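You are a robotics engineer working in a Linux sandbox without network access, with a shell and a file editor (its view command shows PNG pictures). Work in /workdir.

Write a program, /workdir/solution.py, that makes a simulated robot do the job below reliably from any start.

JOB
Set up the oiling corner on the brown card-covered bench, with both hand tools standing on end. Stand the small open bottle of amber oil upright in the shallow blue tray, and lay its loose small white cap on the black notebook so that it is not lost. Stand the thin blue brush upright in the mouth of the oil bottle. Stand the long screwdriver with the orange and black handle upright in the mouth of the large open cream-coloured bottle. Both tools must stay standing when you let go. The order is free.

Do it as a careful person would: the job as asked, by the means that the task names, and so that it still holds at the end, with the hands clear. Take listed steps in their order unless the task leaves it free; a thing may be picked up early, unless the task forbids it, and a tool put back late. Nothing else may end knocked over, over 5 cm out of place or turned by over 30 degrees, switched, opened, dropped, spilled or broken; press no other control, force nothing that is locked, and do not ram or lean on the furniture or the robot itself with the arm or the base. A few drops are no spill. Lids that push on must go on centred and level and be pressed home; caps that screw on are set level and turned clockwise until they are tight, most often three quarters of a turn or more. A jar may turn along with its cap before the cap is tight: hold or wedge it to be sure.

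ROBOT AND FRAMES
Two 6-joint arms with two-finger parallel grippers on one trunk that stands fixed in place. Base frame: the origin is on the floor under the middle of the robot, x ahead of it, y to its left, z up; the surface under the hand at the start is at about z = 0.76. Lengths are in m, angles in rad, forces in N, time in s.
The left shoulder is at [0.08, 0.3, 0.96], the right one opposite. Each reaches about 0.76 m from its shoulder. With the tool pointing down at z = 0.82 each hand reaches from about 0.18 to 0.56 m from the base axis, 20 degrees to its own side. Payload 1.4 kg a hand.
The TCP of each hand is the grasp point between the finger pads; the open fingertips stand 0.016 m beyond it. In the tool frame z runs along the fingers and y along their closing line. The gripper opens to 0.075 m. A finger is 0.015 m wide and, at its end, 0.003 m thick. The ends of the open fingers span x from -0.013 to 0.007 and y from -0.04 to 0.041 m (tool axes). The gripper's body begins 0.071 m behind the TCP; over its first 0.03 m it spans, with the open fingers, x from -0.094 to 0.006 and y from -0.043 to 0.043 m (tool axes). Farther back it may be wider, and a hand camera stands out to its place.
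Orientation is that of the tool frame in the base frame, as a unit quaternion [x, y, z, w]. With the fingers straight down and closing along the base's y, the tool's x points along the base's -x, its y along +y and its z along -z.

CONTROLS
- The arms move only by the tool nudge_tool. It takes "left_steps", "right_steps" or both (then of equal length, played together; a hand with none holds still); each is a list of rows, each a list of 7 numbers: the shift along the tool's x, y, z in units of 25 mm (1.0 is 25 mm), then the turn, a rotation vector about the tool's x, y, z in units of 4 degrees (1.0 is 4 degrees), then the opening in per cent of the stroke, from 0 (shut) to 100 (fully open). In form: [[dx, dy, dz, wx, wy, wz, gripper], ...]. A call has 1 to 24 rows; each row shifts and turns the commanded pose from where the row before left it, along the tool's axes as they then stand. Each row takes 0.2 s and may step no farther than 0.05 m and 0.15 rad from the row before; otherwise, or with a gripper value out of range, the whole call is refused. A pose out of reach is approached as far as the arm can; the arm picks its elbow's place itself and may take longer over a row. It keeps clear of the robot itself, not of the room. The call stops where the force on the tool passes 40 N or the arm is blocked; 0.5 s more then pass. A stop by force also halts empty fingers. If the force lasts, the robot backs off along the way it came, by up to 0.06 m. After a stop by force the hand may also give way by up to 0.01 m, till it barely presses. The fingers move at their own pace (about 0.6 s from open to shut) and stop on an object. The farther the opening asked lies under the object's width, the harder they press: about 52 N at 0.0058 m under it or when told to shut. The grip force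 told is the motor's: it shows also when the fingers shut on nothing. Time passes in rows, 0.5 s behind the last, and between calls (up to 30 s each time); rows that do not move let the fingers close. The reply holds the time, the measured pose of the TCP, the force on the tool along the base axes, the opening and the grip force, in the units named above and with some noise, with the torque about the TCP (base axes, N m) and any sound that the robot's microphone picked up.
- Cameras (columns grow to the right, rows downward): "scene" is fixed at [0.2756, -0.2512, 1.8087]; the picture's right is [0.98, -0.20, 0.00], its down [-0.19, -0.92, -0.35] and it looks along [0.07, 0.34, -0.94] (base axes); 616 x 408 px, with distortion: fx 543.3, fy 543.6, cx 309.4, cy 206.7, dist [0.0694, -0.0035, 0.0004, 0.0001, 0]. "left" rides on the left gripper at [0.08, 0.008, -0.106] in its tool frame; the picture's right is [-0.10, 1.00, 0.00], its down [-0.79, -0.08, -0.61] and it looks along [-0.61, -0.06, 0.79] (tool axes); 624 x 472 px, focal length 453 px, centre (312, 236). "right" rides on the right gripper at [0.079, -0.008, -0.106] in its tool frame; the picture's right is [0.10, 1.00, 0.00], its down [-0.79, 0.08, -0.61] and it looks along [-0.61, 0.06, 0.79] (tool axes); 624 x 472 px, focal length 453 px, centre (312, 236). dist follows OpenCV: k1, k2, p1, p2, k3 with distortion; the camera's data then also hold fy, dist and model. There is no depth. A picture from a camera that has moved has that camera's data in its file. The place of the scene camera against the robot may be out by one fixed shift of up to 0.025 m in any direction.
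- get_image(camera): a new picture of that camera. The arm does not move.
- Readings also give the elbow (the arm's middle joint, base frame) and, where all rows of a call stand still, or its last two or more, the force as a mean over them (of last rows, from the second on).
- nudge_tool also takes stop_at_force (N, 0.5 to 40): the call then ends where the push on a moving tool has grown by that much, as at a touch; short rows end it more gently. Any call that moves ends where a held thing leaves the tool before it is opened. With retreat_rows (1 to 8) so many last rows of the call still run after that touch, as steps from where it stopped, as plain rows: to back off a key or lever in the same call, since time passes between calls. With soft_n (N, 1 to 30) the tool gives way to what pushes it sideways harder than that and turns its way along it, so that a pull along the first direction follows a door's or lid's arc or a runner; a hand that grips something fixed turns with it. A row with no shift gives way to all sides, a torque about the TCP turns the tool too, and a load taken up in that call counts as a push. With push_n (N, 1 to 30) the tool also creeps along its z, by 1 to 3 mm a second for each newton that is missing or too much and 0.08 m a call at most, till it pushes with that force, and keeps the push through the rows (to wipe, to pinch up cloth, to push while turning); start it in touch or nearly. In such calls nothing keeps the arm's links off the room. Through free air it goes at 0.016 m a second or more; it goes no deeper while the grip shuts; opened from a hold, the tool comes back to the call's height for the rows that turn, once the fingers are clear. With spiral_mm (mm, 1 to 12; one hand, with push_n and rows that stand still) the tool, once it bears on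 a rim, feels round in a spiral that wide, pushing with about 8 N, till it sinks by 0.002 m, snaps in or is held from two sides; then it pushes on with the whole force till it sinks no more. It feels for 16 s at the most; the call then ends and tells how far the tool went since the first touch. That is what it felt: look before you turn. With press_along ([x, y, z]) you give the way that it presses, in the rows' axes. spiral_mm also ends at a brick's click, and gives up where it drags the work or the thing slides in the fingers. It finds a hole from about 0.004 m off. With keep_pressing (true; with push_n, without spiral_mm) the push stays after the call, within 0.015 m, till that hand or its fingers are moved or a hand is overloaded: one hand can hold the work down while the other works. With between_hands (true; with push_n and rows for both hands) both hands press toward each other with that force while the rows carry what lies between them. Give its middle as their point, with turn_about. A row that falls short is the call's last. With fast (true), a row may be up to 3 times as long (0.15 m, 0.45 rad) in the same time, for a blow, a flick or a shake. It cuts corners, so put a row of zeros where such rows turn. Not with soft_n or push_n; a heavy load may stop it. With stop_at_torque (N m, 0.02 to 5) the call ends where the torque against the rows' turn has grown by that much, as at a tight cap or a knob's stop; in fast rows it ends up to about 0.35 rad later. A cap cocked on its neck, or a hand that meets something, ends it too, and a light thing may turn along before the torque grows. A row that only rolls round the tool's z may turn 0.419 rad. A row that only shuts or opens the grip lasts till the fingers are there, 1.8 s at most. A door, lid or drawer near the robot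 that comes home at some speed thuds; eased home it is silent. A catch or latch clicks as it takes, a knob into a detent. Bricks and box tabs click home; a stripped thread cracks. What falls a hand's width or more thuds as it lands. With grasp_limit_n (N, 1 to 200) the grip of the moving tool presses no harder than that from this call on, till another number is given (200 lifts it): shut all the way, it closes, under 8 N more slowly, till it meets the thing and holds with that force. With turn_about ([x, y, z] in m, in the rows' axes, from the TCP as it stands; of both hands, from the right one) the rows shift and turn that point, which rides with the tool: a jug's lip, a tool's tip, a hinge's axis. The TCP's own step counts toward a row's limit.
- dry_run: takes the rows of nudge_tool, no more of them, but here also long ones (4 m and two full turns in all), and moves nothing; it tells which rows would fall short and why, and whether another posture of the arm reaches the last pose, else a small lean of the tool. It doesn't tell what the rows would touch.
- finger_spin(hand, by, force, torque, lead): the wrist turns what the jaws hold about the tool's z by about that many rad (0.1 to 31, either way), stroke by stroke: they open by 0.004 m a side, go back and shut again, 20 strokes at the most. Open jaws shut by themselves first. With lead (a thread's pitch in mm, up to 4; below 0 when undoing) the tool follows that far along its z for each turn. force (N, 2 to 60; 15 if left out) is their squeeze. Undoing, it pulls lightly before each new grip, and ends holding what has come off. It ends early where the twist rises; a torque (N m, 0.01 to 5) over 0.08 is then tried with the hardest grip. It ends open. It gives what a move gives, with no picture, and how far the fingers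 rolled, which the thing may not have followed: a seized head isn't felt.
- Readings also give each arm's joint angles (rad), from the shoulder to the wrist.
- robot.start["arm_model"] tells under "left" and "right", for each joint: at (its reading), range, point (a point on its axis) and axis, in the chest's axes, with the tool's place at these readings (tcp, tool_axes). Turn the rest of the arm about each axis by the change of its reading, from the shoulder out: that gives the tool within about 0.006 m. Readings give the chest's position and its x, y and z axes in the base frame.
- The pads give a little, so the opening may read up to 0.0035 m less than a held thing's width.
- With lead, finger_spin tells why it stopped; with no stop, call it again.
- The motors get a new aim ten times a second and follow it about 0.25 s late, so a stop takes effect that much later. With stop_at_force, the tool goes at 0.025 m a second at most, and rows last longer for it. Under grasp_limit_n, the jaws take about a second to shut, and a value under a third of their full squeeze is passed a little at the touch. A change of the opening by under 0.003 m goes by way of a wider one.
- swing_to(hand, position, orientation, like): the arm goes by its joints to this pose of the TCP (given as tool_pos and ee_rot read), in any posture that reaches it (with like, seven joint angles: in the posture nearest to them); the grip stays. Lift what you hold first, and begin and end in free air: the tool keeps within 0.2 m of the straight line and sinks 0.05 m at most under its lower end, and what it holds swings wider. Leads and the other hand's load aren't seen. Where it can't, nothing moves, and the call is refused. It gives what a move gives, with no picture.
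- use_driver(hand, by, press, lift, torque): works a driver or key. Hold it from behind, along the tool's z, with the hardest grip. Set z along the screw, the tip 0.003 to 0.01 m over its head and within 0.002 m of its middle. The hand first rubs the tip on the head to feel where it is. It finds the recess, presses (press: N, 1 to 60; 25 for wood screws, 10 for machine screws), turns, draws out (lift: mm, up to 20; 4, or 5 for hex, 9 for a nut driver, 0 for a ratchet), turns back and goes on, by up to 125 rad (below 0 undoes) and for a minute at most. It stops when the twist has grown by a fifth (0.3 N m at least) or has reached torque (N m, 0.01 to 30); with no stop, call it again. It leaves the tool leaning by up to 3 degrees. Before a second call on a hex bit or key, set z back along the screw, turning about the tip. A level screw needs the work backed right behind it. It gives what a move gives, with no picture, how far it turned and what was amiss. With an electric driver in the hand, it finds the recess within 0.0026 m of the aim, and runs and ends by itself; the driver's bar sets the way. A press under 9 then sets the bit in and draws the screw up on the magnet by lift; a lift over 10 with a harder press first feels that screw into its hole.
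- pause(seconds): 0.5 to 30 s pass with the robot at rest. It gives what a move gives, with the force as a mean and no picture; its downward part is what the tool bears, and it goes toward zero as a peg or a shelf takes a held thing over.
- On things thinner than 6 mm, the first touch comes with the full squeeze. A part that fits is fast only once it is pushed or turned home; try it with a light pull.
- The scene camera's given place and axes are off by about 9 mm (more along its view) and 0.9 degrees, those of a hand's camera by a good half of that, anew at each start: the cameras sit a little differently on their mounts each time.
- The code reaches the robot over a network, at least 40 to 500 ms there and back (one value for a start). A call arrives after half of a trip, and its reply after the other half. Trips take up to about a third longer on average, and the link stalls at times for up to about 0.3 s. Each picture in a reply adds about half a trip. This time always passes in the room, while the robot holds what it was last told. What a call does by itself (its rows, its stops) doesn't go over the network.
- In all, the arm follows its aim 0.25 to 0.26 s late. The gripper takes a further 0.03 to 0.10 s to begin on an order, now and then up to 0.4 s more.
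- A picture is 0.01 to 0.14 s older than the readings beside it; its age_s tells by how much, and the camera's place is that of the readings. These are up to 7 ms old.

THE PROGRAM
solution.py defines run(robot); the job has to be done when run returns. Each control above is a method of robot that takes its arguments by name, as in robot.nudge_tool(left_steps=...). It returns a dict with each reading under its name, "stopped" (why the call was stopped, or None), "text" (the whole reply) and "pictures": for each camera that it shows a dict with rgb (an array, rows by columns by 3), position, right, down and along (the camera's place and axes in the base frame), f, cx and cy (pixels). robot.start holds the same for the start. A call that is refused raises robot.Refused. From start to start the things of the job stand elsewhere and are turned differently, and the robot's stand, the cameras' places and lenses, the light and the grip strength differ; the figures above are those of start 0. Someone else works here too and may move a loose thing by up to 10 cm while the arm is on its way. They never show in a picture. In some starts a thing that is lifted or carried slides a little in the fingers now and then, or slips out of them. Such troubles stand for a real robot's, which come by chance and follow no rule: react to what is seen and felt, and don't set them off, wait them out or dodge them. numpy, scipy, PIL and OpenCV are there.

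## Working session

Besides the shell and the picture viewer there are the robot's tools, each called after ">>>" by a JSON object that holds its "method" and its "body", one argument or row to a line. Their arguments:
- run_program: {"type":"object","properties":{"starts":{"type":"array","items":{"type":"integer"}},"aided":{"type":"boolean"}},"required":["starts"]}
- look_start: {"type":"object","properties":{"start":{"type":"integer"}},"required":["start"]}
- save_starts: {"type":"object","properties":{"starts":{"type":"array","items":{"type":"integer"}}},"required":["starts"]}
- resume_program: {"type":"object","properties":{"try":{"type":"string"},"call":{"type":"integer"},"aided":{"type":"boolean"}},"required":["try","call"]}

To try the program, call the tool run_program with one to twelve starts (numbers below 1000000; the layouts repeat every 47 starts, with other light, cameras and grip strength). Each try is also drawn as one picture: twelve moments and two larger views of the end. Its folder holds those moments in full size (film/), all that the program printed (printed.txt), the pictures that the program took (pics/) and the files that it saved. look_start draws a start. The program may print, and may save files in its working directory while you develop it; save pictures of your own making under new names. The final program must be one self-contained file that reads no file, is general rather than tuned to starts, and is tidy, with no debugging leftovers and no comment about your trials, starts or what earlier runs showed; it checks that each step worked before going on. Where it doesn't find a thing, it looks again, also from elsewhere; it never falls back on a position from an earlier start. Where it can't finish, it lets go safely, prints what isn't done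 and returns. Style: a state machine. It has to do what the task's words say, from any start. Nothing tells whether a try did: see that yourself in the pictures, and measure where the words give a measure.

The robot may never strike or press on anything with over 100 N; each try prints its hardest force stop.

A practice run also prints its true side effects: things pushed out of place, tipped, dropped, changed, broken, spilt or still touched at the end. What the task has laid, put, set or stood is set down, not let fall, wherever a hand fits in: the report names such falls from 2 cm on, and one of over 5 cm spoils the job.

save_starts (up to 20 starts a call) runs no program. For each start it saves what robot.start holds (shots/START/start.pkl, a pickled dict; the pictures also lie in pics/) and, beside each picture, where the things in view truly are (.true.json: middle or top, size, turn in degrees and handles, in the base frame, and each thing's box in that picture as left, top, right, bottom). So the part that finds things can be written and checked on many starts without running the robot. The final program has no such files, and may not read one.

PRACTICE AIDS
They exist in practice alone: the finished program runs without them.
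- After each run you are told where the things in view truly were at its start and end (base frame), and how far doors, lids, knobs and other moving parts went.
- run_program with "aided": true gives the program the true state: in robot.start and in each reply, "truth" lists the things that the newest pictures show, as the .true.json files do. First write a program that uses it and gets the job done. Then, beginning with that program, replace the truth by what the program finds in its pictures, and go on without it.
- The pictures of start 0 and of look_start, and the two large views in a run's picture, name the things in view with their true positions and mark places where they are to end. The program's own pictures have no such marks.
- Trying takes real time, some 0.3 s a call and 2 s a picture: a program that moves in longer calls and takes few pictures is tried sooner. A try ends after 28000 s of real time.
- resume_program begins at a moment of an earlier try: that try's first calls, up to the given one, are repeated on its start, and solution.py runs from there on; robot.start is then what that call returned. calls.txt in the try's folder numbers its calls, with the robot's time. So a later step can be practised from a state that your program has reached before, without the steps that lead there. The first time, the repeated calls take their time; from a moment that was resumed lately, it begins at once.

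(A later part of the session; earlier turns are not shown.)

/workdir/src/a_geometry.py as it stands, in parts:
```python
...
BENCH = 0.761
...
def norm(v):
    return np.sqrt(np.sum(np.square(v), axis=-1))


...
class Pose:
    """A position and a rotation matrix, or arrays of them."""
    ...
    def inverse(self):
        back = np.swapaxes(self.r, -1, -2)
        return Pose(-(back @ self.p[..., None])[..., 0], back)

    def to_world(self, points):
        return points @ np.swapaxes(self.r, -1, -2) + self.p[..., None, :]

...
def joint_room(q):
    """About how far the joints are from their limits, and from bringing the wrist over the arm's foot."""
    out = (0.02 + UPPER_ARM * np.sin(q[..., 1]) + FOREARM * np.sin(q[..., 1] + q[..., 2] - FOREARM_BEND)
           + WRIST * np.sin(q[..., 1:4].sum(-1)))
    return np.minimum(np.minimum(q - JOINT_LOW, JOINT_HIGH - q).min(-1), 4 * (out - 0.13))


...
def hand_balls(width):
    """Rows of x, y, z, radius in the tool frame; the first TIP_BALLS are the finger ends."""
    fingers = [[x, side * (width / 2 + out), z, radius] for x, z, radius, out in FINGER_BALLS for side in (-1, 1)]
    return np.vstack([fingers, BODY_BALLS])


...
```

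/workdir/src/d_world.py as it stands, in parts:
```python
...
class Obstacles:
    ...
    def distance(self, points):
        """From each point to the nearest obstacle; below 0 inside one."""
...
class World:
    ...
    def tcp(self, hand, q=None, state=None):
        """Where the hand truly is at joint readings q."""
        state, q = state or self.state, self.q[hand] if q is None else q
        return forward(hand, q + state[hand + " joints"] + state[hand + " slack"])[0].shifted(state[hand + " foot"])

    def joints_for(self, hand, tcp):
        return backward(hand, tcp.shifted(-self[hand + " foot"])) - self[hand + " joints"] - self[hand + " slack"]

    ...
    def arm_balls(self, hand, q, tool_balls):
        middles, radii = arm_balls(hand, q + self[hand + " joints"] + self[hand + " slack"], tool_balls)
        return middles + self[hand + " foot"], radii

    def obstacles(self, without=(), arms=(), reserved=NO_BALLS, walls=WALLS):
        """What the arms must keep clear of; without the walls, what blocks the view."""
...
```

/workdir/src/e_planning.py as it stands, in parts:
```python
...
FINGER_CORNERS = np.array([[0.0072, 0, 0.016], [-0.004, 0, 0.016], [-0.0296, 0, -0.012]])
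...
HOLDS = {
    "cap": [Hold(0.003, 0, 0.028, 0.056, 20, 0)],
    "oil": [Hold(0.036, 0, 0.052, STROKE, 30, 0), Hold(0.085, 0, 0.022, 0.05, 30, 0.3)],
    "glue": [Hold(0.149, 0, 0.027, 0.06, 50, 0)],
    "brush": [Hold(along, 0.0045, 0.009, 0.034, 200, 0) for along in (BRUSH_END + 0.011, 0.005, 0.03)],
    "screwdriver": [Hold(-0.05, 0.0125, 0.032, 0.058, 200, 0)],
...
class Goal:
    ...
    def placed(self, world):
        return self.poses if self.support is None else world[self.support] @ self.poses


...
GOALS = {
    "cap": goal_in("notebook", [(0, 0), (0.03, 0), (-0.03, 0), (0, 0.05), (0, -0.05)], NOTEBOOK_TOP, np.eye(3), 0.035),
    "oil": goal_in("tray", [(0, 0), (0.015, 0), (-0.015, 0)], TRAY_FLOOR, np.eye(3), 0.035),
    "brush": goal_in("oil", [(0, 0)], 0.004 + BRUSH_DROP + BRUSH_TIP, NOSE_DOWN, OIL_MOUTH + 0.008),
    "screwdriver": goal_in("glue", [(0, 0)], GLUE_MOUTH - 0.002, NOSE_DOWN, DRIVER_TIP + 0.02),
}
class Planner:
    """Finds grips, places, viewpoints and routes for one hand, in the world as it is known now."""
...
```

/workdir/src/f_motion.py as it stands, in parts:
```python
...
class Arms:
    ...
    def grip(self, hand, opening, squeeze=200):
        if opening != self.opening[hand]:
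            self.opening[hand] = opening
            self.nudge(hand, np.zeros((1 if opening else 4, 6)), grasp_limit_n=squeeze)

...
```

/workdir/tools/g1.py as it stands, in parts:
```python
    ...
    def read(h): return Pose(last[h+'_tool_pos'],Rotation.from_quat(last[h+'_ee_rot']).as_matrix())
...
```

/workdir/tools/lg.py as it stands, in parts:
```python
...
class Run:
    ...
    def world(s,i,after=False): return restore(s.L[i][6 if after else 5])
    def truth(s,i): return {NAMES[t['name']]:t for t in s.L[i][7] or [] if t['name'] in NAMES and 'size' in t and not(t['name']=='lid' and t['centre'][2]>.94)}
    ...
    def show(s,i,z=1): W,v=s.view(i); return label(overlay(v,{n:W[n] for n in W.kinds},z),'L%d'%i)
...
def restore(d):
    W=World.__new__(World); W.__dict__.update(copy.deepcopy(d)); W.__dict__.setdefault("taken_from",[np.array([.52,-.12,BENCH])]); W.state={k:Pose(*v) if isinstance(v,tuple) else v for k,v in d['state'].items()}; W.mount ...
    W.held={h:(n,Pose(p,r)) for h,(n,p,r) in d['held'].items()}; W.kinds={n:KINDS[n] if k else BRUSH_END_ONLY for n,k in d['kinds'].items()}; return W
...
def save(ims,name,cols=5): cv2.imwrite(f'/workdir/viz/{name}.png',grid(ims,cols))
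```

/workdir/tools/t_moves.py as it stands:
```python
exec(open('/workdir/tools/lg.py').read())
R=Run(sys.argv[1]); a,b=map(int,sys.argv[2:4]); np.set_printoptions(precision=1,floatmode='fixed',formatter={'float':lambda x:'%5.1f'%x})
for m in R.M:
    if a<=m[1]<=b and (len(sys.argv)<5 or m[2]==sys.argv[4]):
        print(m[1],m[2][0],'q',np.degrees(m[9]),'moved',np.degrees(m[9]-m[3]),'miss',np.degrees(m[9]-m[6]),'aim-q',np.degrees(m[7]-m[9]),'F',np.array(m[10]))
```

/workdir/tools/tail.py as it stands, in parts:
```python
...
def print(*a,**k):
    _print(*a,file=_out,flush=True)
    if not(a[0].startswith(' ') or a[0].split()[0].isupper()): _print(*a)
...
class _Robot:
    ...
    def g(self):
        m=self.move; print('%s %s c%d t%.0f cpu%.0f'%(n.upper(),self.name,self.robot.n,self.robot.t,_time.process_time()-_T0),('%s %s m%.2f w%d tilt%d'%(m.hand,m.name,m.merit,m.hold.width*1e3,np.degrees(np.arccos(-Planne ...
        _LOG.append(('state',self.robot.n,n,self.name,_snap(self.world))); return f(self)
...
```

```bash
cd /workdir; export OMP_NUM_THREADS=1 OPENBLAS_NUM_THREADS=1; python - <<'E'
exec(open('/workdir/tools/lg.py').read())
R=Run('018_start10')
for s in [s for s in R.S if s[2]=='carry' and s[3]=='cap'][:4:3]:
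    W=restore(s[4]); h=list(W.held)[0]
    pl=Planner(W,h); grip=W.held[h][1]; hold=HOLDS['cap'][0]; goal=GOALS['cap']
    print(h,W['cap'].p,W['cap'].r[:,2],W.tcp(h).p,grip.p,'nb',W['notebook'].p,W['notebook'].r[:,2])
    merits=pl.merits('cap',hold,grip,goal,W.tcp(h)); end=merits.argmax(); print(np.sort(merits)[::-1][:5])
    tcps=goal.placed(W)@grip.inverse(); ob=pl.obstacles(['cap']); k=np.argmin(norm(W.joints_for(h,tcps)-W.q[h])); q=W.joints_for(h,tcps[k])
    mid,rad=W.arm_balls(h,q,hand_balls(hold.width)); print(tcps[k].p,joint_room(q),(np.minimum(ob.distance(mid),mid[:,2]-BENCH)-rad)[:14])
E
sed -n '76,105p' runs/018_start10/dev.txt | cut -c1-170; sed -n '/GRASP brush c180/,/FIND screwdriver/p' runs/018_start10/dev.txt | cut -c1-170; grep -n -B22 -A12 "passed its limit" runs/018_start10/dev.txt | cut -c1-170 | tail -5
```

```text
left [ 0.376 -0.05   0.794] [ 0.004 -0.017  1.   ] [ 0.367 -0.042  0.807] [-0.001 -0.007  0.016] nb [0.35  0.117 0.761] [0. 0. 1.]
[-inf -inf -inf -inf -inf]
[0.338 0.07  0.788] 0.8248729632633807 [-0.    -0.     0.01   0.01   0.016  0.016  0.022  0.022  0.032  0.031  0.035  0.035  0.049  0.049]
left [ 0.374 -0.073  0.795] [-0.026  0.03   0.999] [ 0.369 -0.034  0.809] [ 0.003 -0.039  0.015] nb [0.35  0.117 0.762] [0. 0. 1.]
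[-inf -inf -inf -inf -inf]
[0.331 0.101 0.79 ] 0.7751896430325689 [0.001 0.002 0.012 0.012 0.017 0.018 0.024 0.024 0.033 0.033 0.037 0.037 0.05  0.05 ]
ALIGN cap c80 t149 cpu29 width 0.0267 
   L31 c81 s tra+0.93/0.8 not+0.95/0.8 glu+0.85/1.0 oil+0.72/1.0 bru+0.84/1.0
      settle 1.5: 3.8 0.5 strain 4.0 err [-0.1  0.1  0.2]
LOWER cap c82 t151 cpu29  
      settle 2.0: 13.2 3.3 1.5 strain 2.7 err [-0.4 -1.4 -0.5]
      settle 2.0: 12.6 5.4 4.8 4.6 strain 19.2 err [1.8 1.1 4.1]
      settle 1.5: 13.2 12.7 strain 31.7 err [ 2.   1.4 12.4]
LET_GO cap c88 t157 cpu29 width 0.0267 
let_go: the right arm did not get where it was sent
RECOVER cap c90 t160 cpu29  
CHOOSE cap c91 t162 cpu29  
   L32 c93 s tra+0.98/1.0 not+0.99/1.0 glu+0.90/1.0 oil+0.72/1.0 cap+0.89/1.0 scr+0.76/1.0 bru+0.84/1.0
FIND oil c93 t166 cpu30  
PLAN oil c93 t166 cpu30  
REACH oil c93 t166 cpu31 right oil m1.27 w22 tilt70 
   L33 c96 s tra+0.98/1.0 not+0.99/1.0 glu+0.89/1.0 oil+0.64/1.0 cap+0.90/1.0 scr+0.80/1.0 bru+0.83/1.0
   L34 c97 r glu+0.78/0.5 oil+0.90/0.6
      settle 3.0: 5.5 1.8 strain 7.4 err [ 0.7  1.5 -0.7]
      settle 3.0: 34.2 1.9 strain 4.3 err [-1.8 -0.7  0.3]
   L35 c100 r oil+0.52/0.8
      settle 1.7: 16.6 1.6 strain 3.8 err [ 1.5  0.1 -0.4]
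      settle 2.0: 8.0 1.3 strain 2.9 err [-0.4  0.1 -1.2]
GRASP oil c102 t181 cpu34  
      settle 4.0: 25.0 13.7 0.7 strain 19.7 err [-0.5 -0.4 -0.2]
   L36 c106 r glu-0.32/0.2 oil+0.46/0.6
CARRY oil c106 t198 cpu47 width 0.0213 
   L37 c109 r oil-0.33/0.7
ALIGN oil c109 t206 cpu47 width 0.0213 
   L38 c110 s tra+0.96/0.6 not+0.99/1.0 glu+0.85/0.8 cap+0.83/1.0 scr+0.78/1.0 bru-0.47/0.3
   L39 c113 l tra+0.88/0.4 glu-0.39/0.7 oil+0.58/1.0 cap+0.93/0.9 scr+0.68/0.7 bru+0.90/0.9
GRASP brush c180 t326 cpu66  
      settle 4.0: 40.0 12.5 3.8 strain 9.0 err [-1.2  3.  -2.1]
   L56 c184 l bru+1.00/0.5
CARRY brush c184 t330 cpu67 width 0.0075 
   L57 c186 l scr+0.81/0.5 bru+1.00/0.5
ALIGN brush c186 t334 cpu67 width 0.0075 
   L58 c187 s tra+0.89/1.0 not+0.92/0.9 glu+0.88/1.0 oil+0.62/0.9 cap+0.86/1.0 scr+0.59/0.3
      settle 1.5: 11.6 0.8 strain 6.5 err [-0.8 -0.1  0.1]
LOWER brush c188 t336 cpu67  
      settle 2.0: 8.2 0.9 strain 6.5 err [-0.9  0.1  0.1]
      settle 2.0: 8.2 1.4 strain 6.9 err [-0.5 -1.3 -0.1]
      TEXT ["left joints allow a turn about the tool's z of: [1.396, -2.618]", 'stops so far: 1, the hardest at 40 N', 'stopped in row 1 (left hand): the force on the too
lower: the left arm stopped: stopped in row 1 (left hand): the force on the tool passed its limit at 40 N (the readings are from after the stop); the commanded pose is no
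RECOVER brush c191 t338 cpu67  
   L59 c193 s tra+0.88/1.0 not+0.92/0.9 glu+0.88/1.0 oil+0.63/1.0 cap+0.88/1.0 scr+0.69/0.4
CARRY brush c193 t340 cpu68 width 0.0075 
   L60 c195 l scr+0.68/0.9 bru+0.93/0.6
ALIGN brush c195 t342 cpu68 width 0.0075 
   L61 c196 s tra+0.87/1.0 not+0.93/0.9 glu+0.89/1.0 oil+0.62/1.0 cap+0.87/1.0 scr+0.67/0.4
      settle 1.5: 2.2 1.2 strain 2.7 err [ 0.5 -1.1 -0.2]
LOWER brush c197 t344 cpu68  
      settle 2.0: 12.9 1.1 strain 4.3 err [-1.1  0.3 -0.1]
      settle 2.0: 13.0 1.1 strain 4.2 err [-0.9  0.5  0.1]
      settle 1.5: 9.2 1.0 strain 5.1 err [0.1 0.9 0.2]
LET_GO brush c200 t347 cpu68 width 0.0075 
CHOOSE brush c202 t350 cpu68  
   L62 c205 s tra+0.91/1.0 not+0.99/1.0 glu+0.89/1.0 oil+0.62/1.0 cap+0.89/1.0 scr+0.78/1.0 bru+0.84/1.0
FIND screwdriver c205 t357 cpu69  
188-LOWER brush c197 t344 cpu68  
189-      settle 2.0: 12.9 1.1 strain 4.3 err [-1.1  0.3 -0.1]
190-      settle 2.0: 13.0 1.1 strain 4.2 err [-0.9  0.5  0.1]
191-      settle 1.5: 9.2 1.0 strain 5.1 err [0.1 0.9 0.2]
192-LET_GO brush c200 t347 cpu68 width 0.0075 
```

```bash
cd /workdir; export OMP_NUM_THREADS=1 OPENBLAS_NUM_THREADS=1; python - <<'E'
exec(open('/workdir/tools/lg.py').read())
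R=Run('018_start10')
for i in range(55,62):
    W=R.world(i,True); t=R.truth(i).get('brush'); g=W.held.get('left',(0,Pose()))[1]
    print(i,R.L[i][2],W['brush'].to_world(np.array([[.0125,0,0]]))[0],W['brush'].r[:,0],'grip',g.p,g.r[:,0],'tips',W.tcp('left').to_world(FINGER_CORNERS)[:,2],t and (t['centre'],t['tilt'],t['yaw'],t['foot_top_z']))
for n in (189,190,191):
    e=[e for e in R.log if e[0]=='reply' and e[1]==n][0]; print([l for l in e[3]['text'].split('\n') if l.startswith(('left_tool','left_ft','left_wrist','stop'))],np.array(e[2]['left_steps']))
W=R.world(58,True); m=[m for m in R.M if m[1]==191][0]
for q in (m[3],m[6],m[9]):
    mid,rad=W.arm_balls('left',q,hand_balls(.0075)); ob=W.obstacles(['brush'],['right'],walls=()); g=ob.distance(mid)-rad; k=g.argmin(); print(W.tcp('left',q).p,W.tcp('left',q).to_world(FINGER_CORNERS)[:,2],g[k],k,mid[k])
save([R.show(56),R.show(57),R.show(58),R.show(59)],'a',2)
E
python tools/t_moves.py 018_start10 180 200
```

```text
55 left [ 0.353 -0.173  0.765] [ 0.389 -0.921 -0.   ] grip [0. 0. 0.] [1. 0. 0.] tips [0.78  0.787 0.825] ([0.352, -0.171, 0.765], 2, -67.0, [0.759, 0.771])
56 left [ 0.349 -0.172  0.803] [ 0.386 -0.922 -0.019] grip [ 0.028 -0.    -0.003] [-0.813 -0.007  0.582] tips [0.799 0.806 0.843] ([0.35, -0.168, 0.802], 4, -67.0, [0.795, 0.808])
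57 left [ 0.293 -0.088  0.8  ] [-0.005 -1.     0.006] grip [ 0.028 -0.    -0.003] [-0.8   -0.007  0.599] tips [0.798 0.805 0.842] ([0.292, -0.082, 0.798], 3, -90.0, [0.793, 0.803])
58 scene [ 0.293 -0.088  0.8  ] [-0.005 -1.     0.006] grip [ 0.028 -0.    -0.003] [-0.8   -0.007  0.599] tips [0.798 0.805 0.842] ([0.292, -0.082, 0.798], 3, -90.0, [0.793, 0.803])
59 scene [ 0.289 -0.08   0.788] [ 0.002 -1.    -0.008] grip [ 0.028 -0.    -0.003] [-0.8   -0.007  0.599] tips [0.785 0.791 0.829] ([0.287, -0.075, 0.785], 4, -90.0, [0.779, 0.79])
60 left [ 0.284 -0.081  0.801] [-0.38  -0.925 -0.021] grip [ 0.029 -0.    -0.003] [-0.789 -0.002  0.615] tips [0.799 0.805 0.843] ([0.283, -0.079, 0.801], 4, -112.0, [0.796, 0.806])
61 scene [ 0.284 -0.081  0.801] [-0.38  -0.925 -0.021] grip [ 0.029 -0.    -0.003] [-0.789 -0.002  0.615] tips [0.799 0.805 0.843] ([0.283, -0.079, 0.801], 4, -112.0, [0.796, 0.806])
['left_tool_pos: [0.2929, -0.0805, 0.7877]', 'left_ft_force: [2.0, -2.1, 1.5]', 'left_wrist_torque: [0.09, 0.01, 0.01]'] [[ 0.176  0.037  0.266 -0.03  -0.038 -0.006  0.   ]]
['left_tool_pos: [0.2934, -0.0819, 0.7796]', 'left_ft_force: [0.6, -1.0, 1.6]', 'left_wrist_torque: [0.08, 0.05, -0.07]'] [[ 0.172  0.041  0.268 -0.016 -0.013 -0.031  0.   ]]
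['left_tool_pos: [0.2926, -0.0804, 0.7738]', 'left_ft_force: [-1.1, 0.8, 1.8]', 'left_wrist_torque: [0.02, -0.03, -0.01]', 'stops so far: 1, the hardest at 40 N', 'stopped in row 1 (left hand): the force on the tool passed its limit at 40 N (the readings are from after the stop); the commanded pose is now the measured one'] [[0.233 0.035 0.263 0.027 0.007 0.14  0.   ]]
[ 0.29  -0.096  0.789] [0.772 0.779 0.816] 0.019580364882946014 1 [ 0.295 -0.1    0.78 ]
[ 0.29  -0.095  0.78 ] [0.763 0.77  0.807] 0.019148862808942794 3 [ 0.296 -0.091  0.781]
[ 0.289 -0.094  0.783] [0.766 0.773 0.81 ] 0.020564281105995178 1 [ 0.294 -0.099  0.774]
180 l q [-56.8  57.7  69.2  21.8   5.8   9.6] moved [ -0.1   0.4   0.2  -0.5  -0.3  -0.3] miss [ -0.0  -0.3   0.0   0.1  -0.0  -0.2] aim-q [  0.1   1.1   0.7  -0.8  -0.4   0.0] F [  0.0  -0.5   4.5]
182 l q [-56.7  55.4  66.7  27.5   5.7   9.6] moved [  0.1  -2.3  -2.6   5.8   0.0   0.1] miss [  0.1   1.5  -0.2  -0.3   0.0   0.1] aim-q [ -0.0  -1.3   0.1   0.2  -0.4   0.1] F [  0.3  -0.3  -2.5]
183 l q [-56.7  53.8  67.4  28.0   5.6   9.6] moved [ -0.0  -1.6   0.8   0.5  -0.1   0.1] miss [  0.0  -0.2   0.5   0.2  -0.1   0.1] aim-q [ -0.0  -1.1   0.3  -0.0  -0.3  -0.0] F [  4.1  -6.2  -0.7]
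185 l q [-54.3  33.8 105.2  13.0  19.2  31.3] moved [  2.4 -20.0  37.7 -15.1  13.6  21.7] miss [ -0.1  -0.9  -0.2  -0.2  -0.0  -0.1] aim-q [ -0.2   0.6   0.5  -0.4   0.4   0.5] F [  2.8  -1.6   0.9]
188 l q [-54.1  34.3 106.9  11.5  19.6  31.3] moved [  0.2   0.6   1.5  -1.2   0.3  -0.2] miss [ -0.1   0.0  -0.1   0.3  -0.0   0.0] aim-q [  0.1   0.7   0.4  -0.5   0.3  -0.0] F [  0.4   0.4   1.2]
189 l q [-54.1  35.3 107.5   9.8  19.6  31.3] moved [ -0.0   1.0   0.6  -1.7   0.0   0.1] miss [ -0.1  -0.1   0.1   0.0  -0.0   0.1] aim-q [  0.2   0.8   0.3  -0.5   0.3  -0.1] F [  2.0  -2.1   1.5]
190 l q [-54.2  36.6 107.6   8.2  19.4  30.9] moved [ -0.1   1.3   0.1  -1.6  -0.1  -0.4] miss [ -0.2   0.1  -0.1  -0.1  -0.2  -0.3] aim-q [  0.4   0.6   0.4  -0.4   0.4   0.3] F [  0.6  -1.0   1.6]
191 l q [-54.1  37.4 107.9   7.6  19.8  31.4] moved [  0.1   0.7   0.3  -0.6   0.3   0.5] miss [ -0.1  -0.4  -0.2   0.9   0.2   0.2] aim-q [  0.0   0.0   0.0   0.0   0.0   0.0] F [ -1.1   0.8   1.8]
192 l q [-54.0  34.6 107.1  11.4  19.5  31.2] moved [  0.1  -2.8  -0.7   3.7  -0.2  -0.2] miss [  0.1   0.3   0.3  -0.1  -0.1  -0.1] aim-q [ -0.1  -0.7  -0.6   0.4  -0.2  -0.1] F [  1.1  -0.7  -3.5]
194 l q [-52.7  36.4  98.3  28.3  30.3  55.1] moved [  1.3   1.8  -8.9  16.9  10.7  23.9] miss [ -0.1  -0.3  -0.3   0.3   0.0  -0.1] aim-q [  0.1   0.5  -0.3   0.1   0.3   0.3] F [ -5.2   3.6  -1.6]
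197 l q [-52.3  36.4  98.8  27.0  31.2  55.9] moved [  0.3  -0.0   0.6  -1.3   0.9   0.6] miss [ -0.1   0.2  -0.3   0.1  -0.2   0.3] aim-q [  0.2  -0.7   0.7  -0.6   0.4  -0.1] F [  3.7  -5.0  -1.9]
198 l q [-52.2  37.5 100.5  23.9  31.3  55.0] moved [  0.0   1.0   1.8  -3.1   0.1  -0.8] miss [ -0.1  -0.3   0.7  -0.7  -0.1  -0.5] aim-q [  0.3   0.5   0.0   0.1   0.5   0.0] F [ -0.2   0.5   1.8]
199 l q [-52.2  39.3 100.6  22.5  31.5  55.6] moved [  0.1   1.9   0.0  -1.4   0.2   0.6] miss [ -0.0  -0.1   0.1   0.2   0.1   0.1] aim-q [  0.3   0.6  -0.0  -0.1   0.4   0.3] F [ -1.0   0.1   1.9]
200 l q [-52.1  40.6 100.7  21.3  31.3  55.5] moved [  0.1   1.2   0.1  -1.3  -0.2  -0.1] miss [  0.1  -0.0  -0.1   0.4  -0.1  -0.0] aim-q [  0.2   0.6   0.1  -0.5  -0.1  -0.1] F [ -2.0   1.2   3.1]
```

View /workdir/viz/a.png

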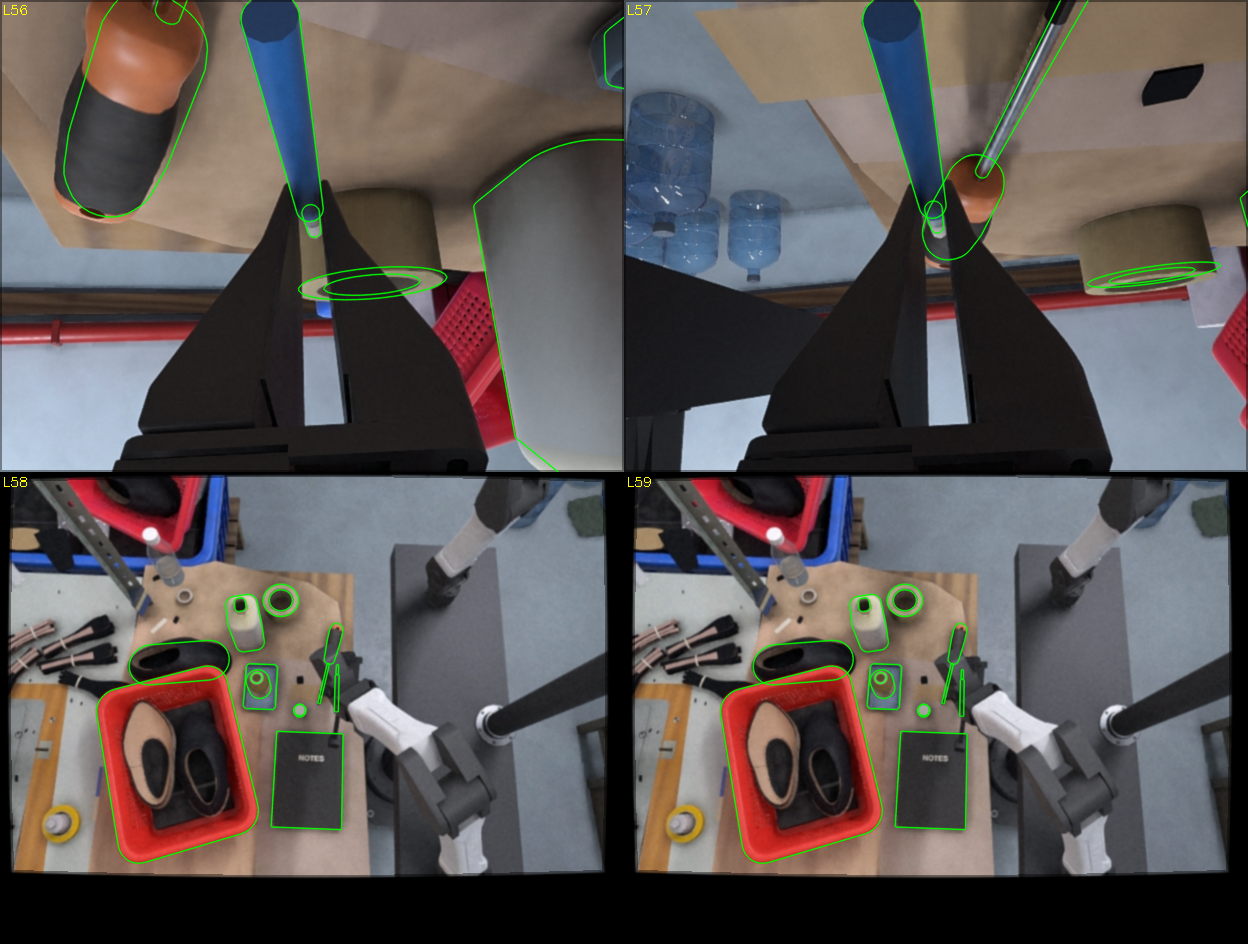

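```bash
cd /workdir; wc -l src/*.py tools/*.py; cat tools/build.sh
```

```text
   140 src/a_geometry.py
   119 src/b_shapes.py
   182 src/c_vision.py
   370 src/d_world.py
   285 src/e_planning.py
    90 src/f_motion.py
   351 src/g_job.py
    28 tools/calib0.py
    32 tools/dev.py
    10 tools/e1.py
    29 tools/e2.py
    15 tools/e3.py
    61 tools/e4.py
    58 tools/e5.py
    59 tools/e6.py
    63 tools/e7.py
     6 tools/ed.py
    35 tools/edge.py
    43 tools/expbase.py
    33 tools/expcol.py
    30 tools/feas.py
    39 tools/fing.py
    35 tools/fitmodel.py
    45 tools/g1.py
    69 tools/ident.py
    37 tools/kin.py
    17 tools/layouts.py
    19 tools/lg.py
    26 tools/m1.py
    20 tools/m2.py
    16 tools/m3.py
    20 tools/m4.py
    13 tools/mont.py
    41 tools/ov.py
    11 tools/t_cost.py
    14 tools/t_ekf.py
    22 tools/t_ekf2.py
    13 tools/t_first.py
    14 tools/t_fr.py
     5 tools/t_moves.py
    23 tools/t_plan.py
    10 tools/t_plan2.py
     9 tools/t_plate.py
    10 tools/t_replay.py
    24 tools/t_scene.py
    19 tools/t_truth.py
    16 tools/t_why.py
    49 tools/tail.py
     8 tools/trk.py
    42 tools/vk.py
  2725 total
#!/bin/bash
# build.sh [final]
cd /workdir; cat src/*.py > solution.py; [ "$1" = final ] || cat tools/tail.py >> solution.py; python -c "import ast;ast.parse(open('solution.py').read())" && wc -l solution.py
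```

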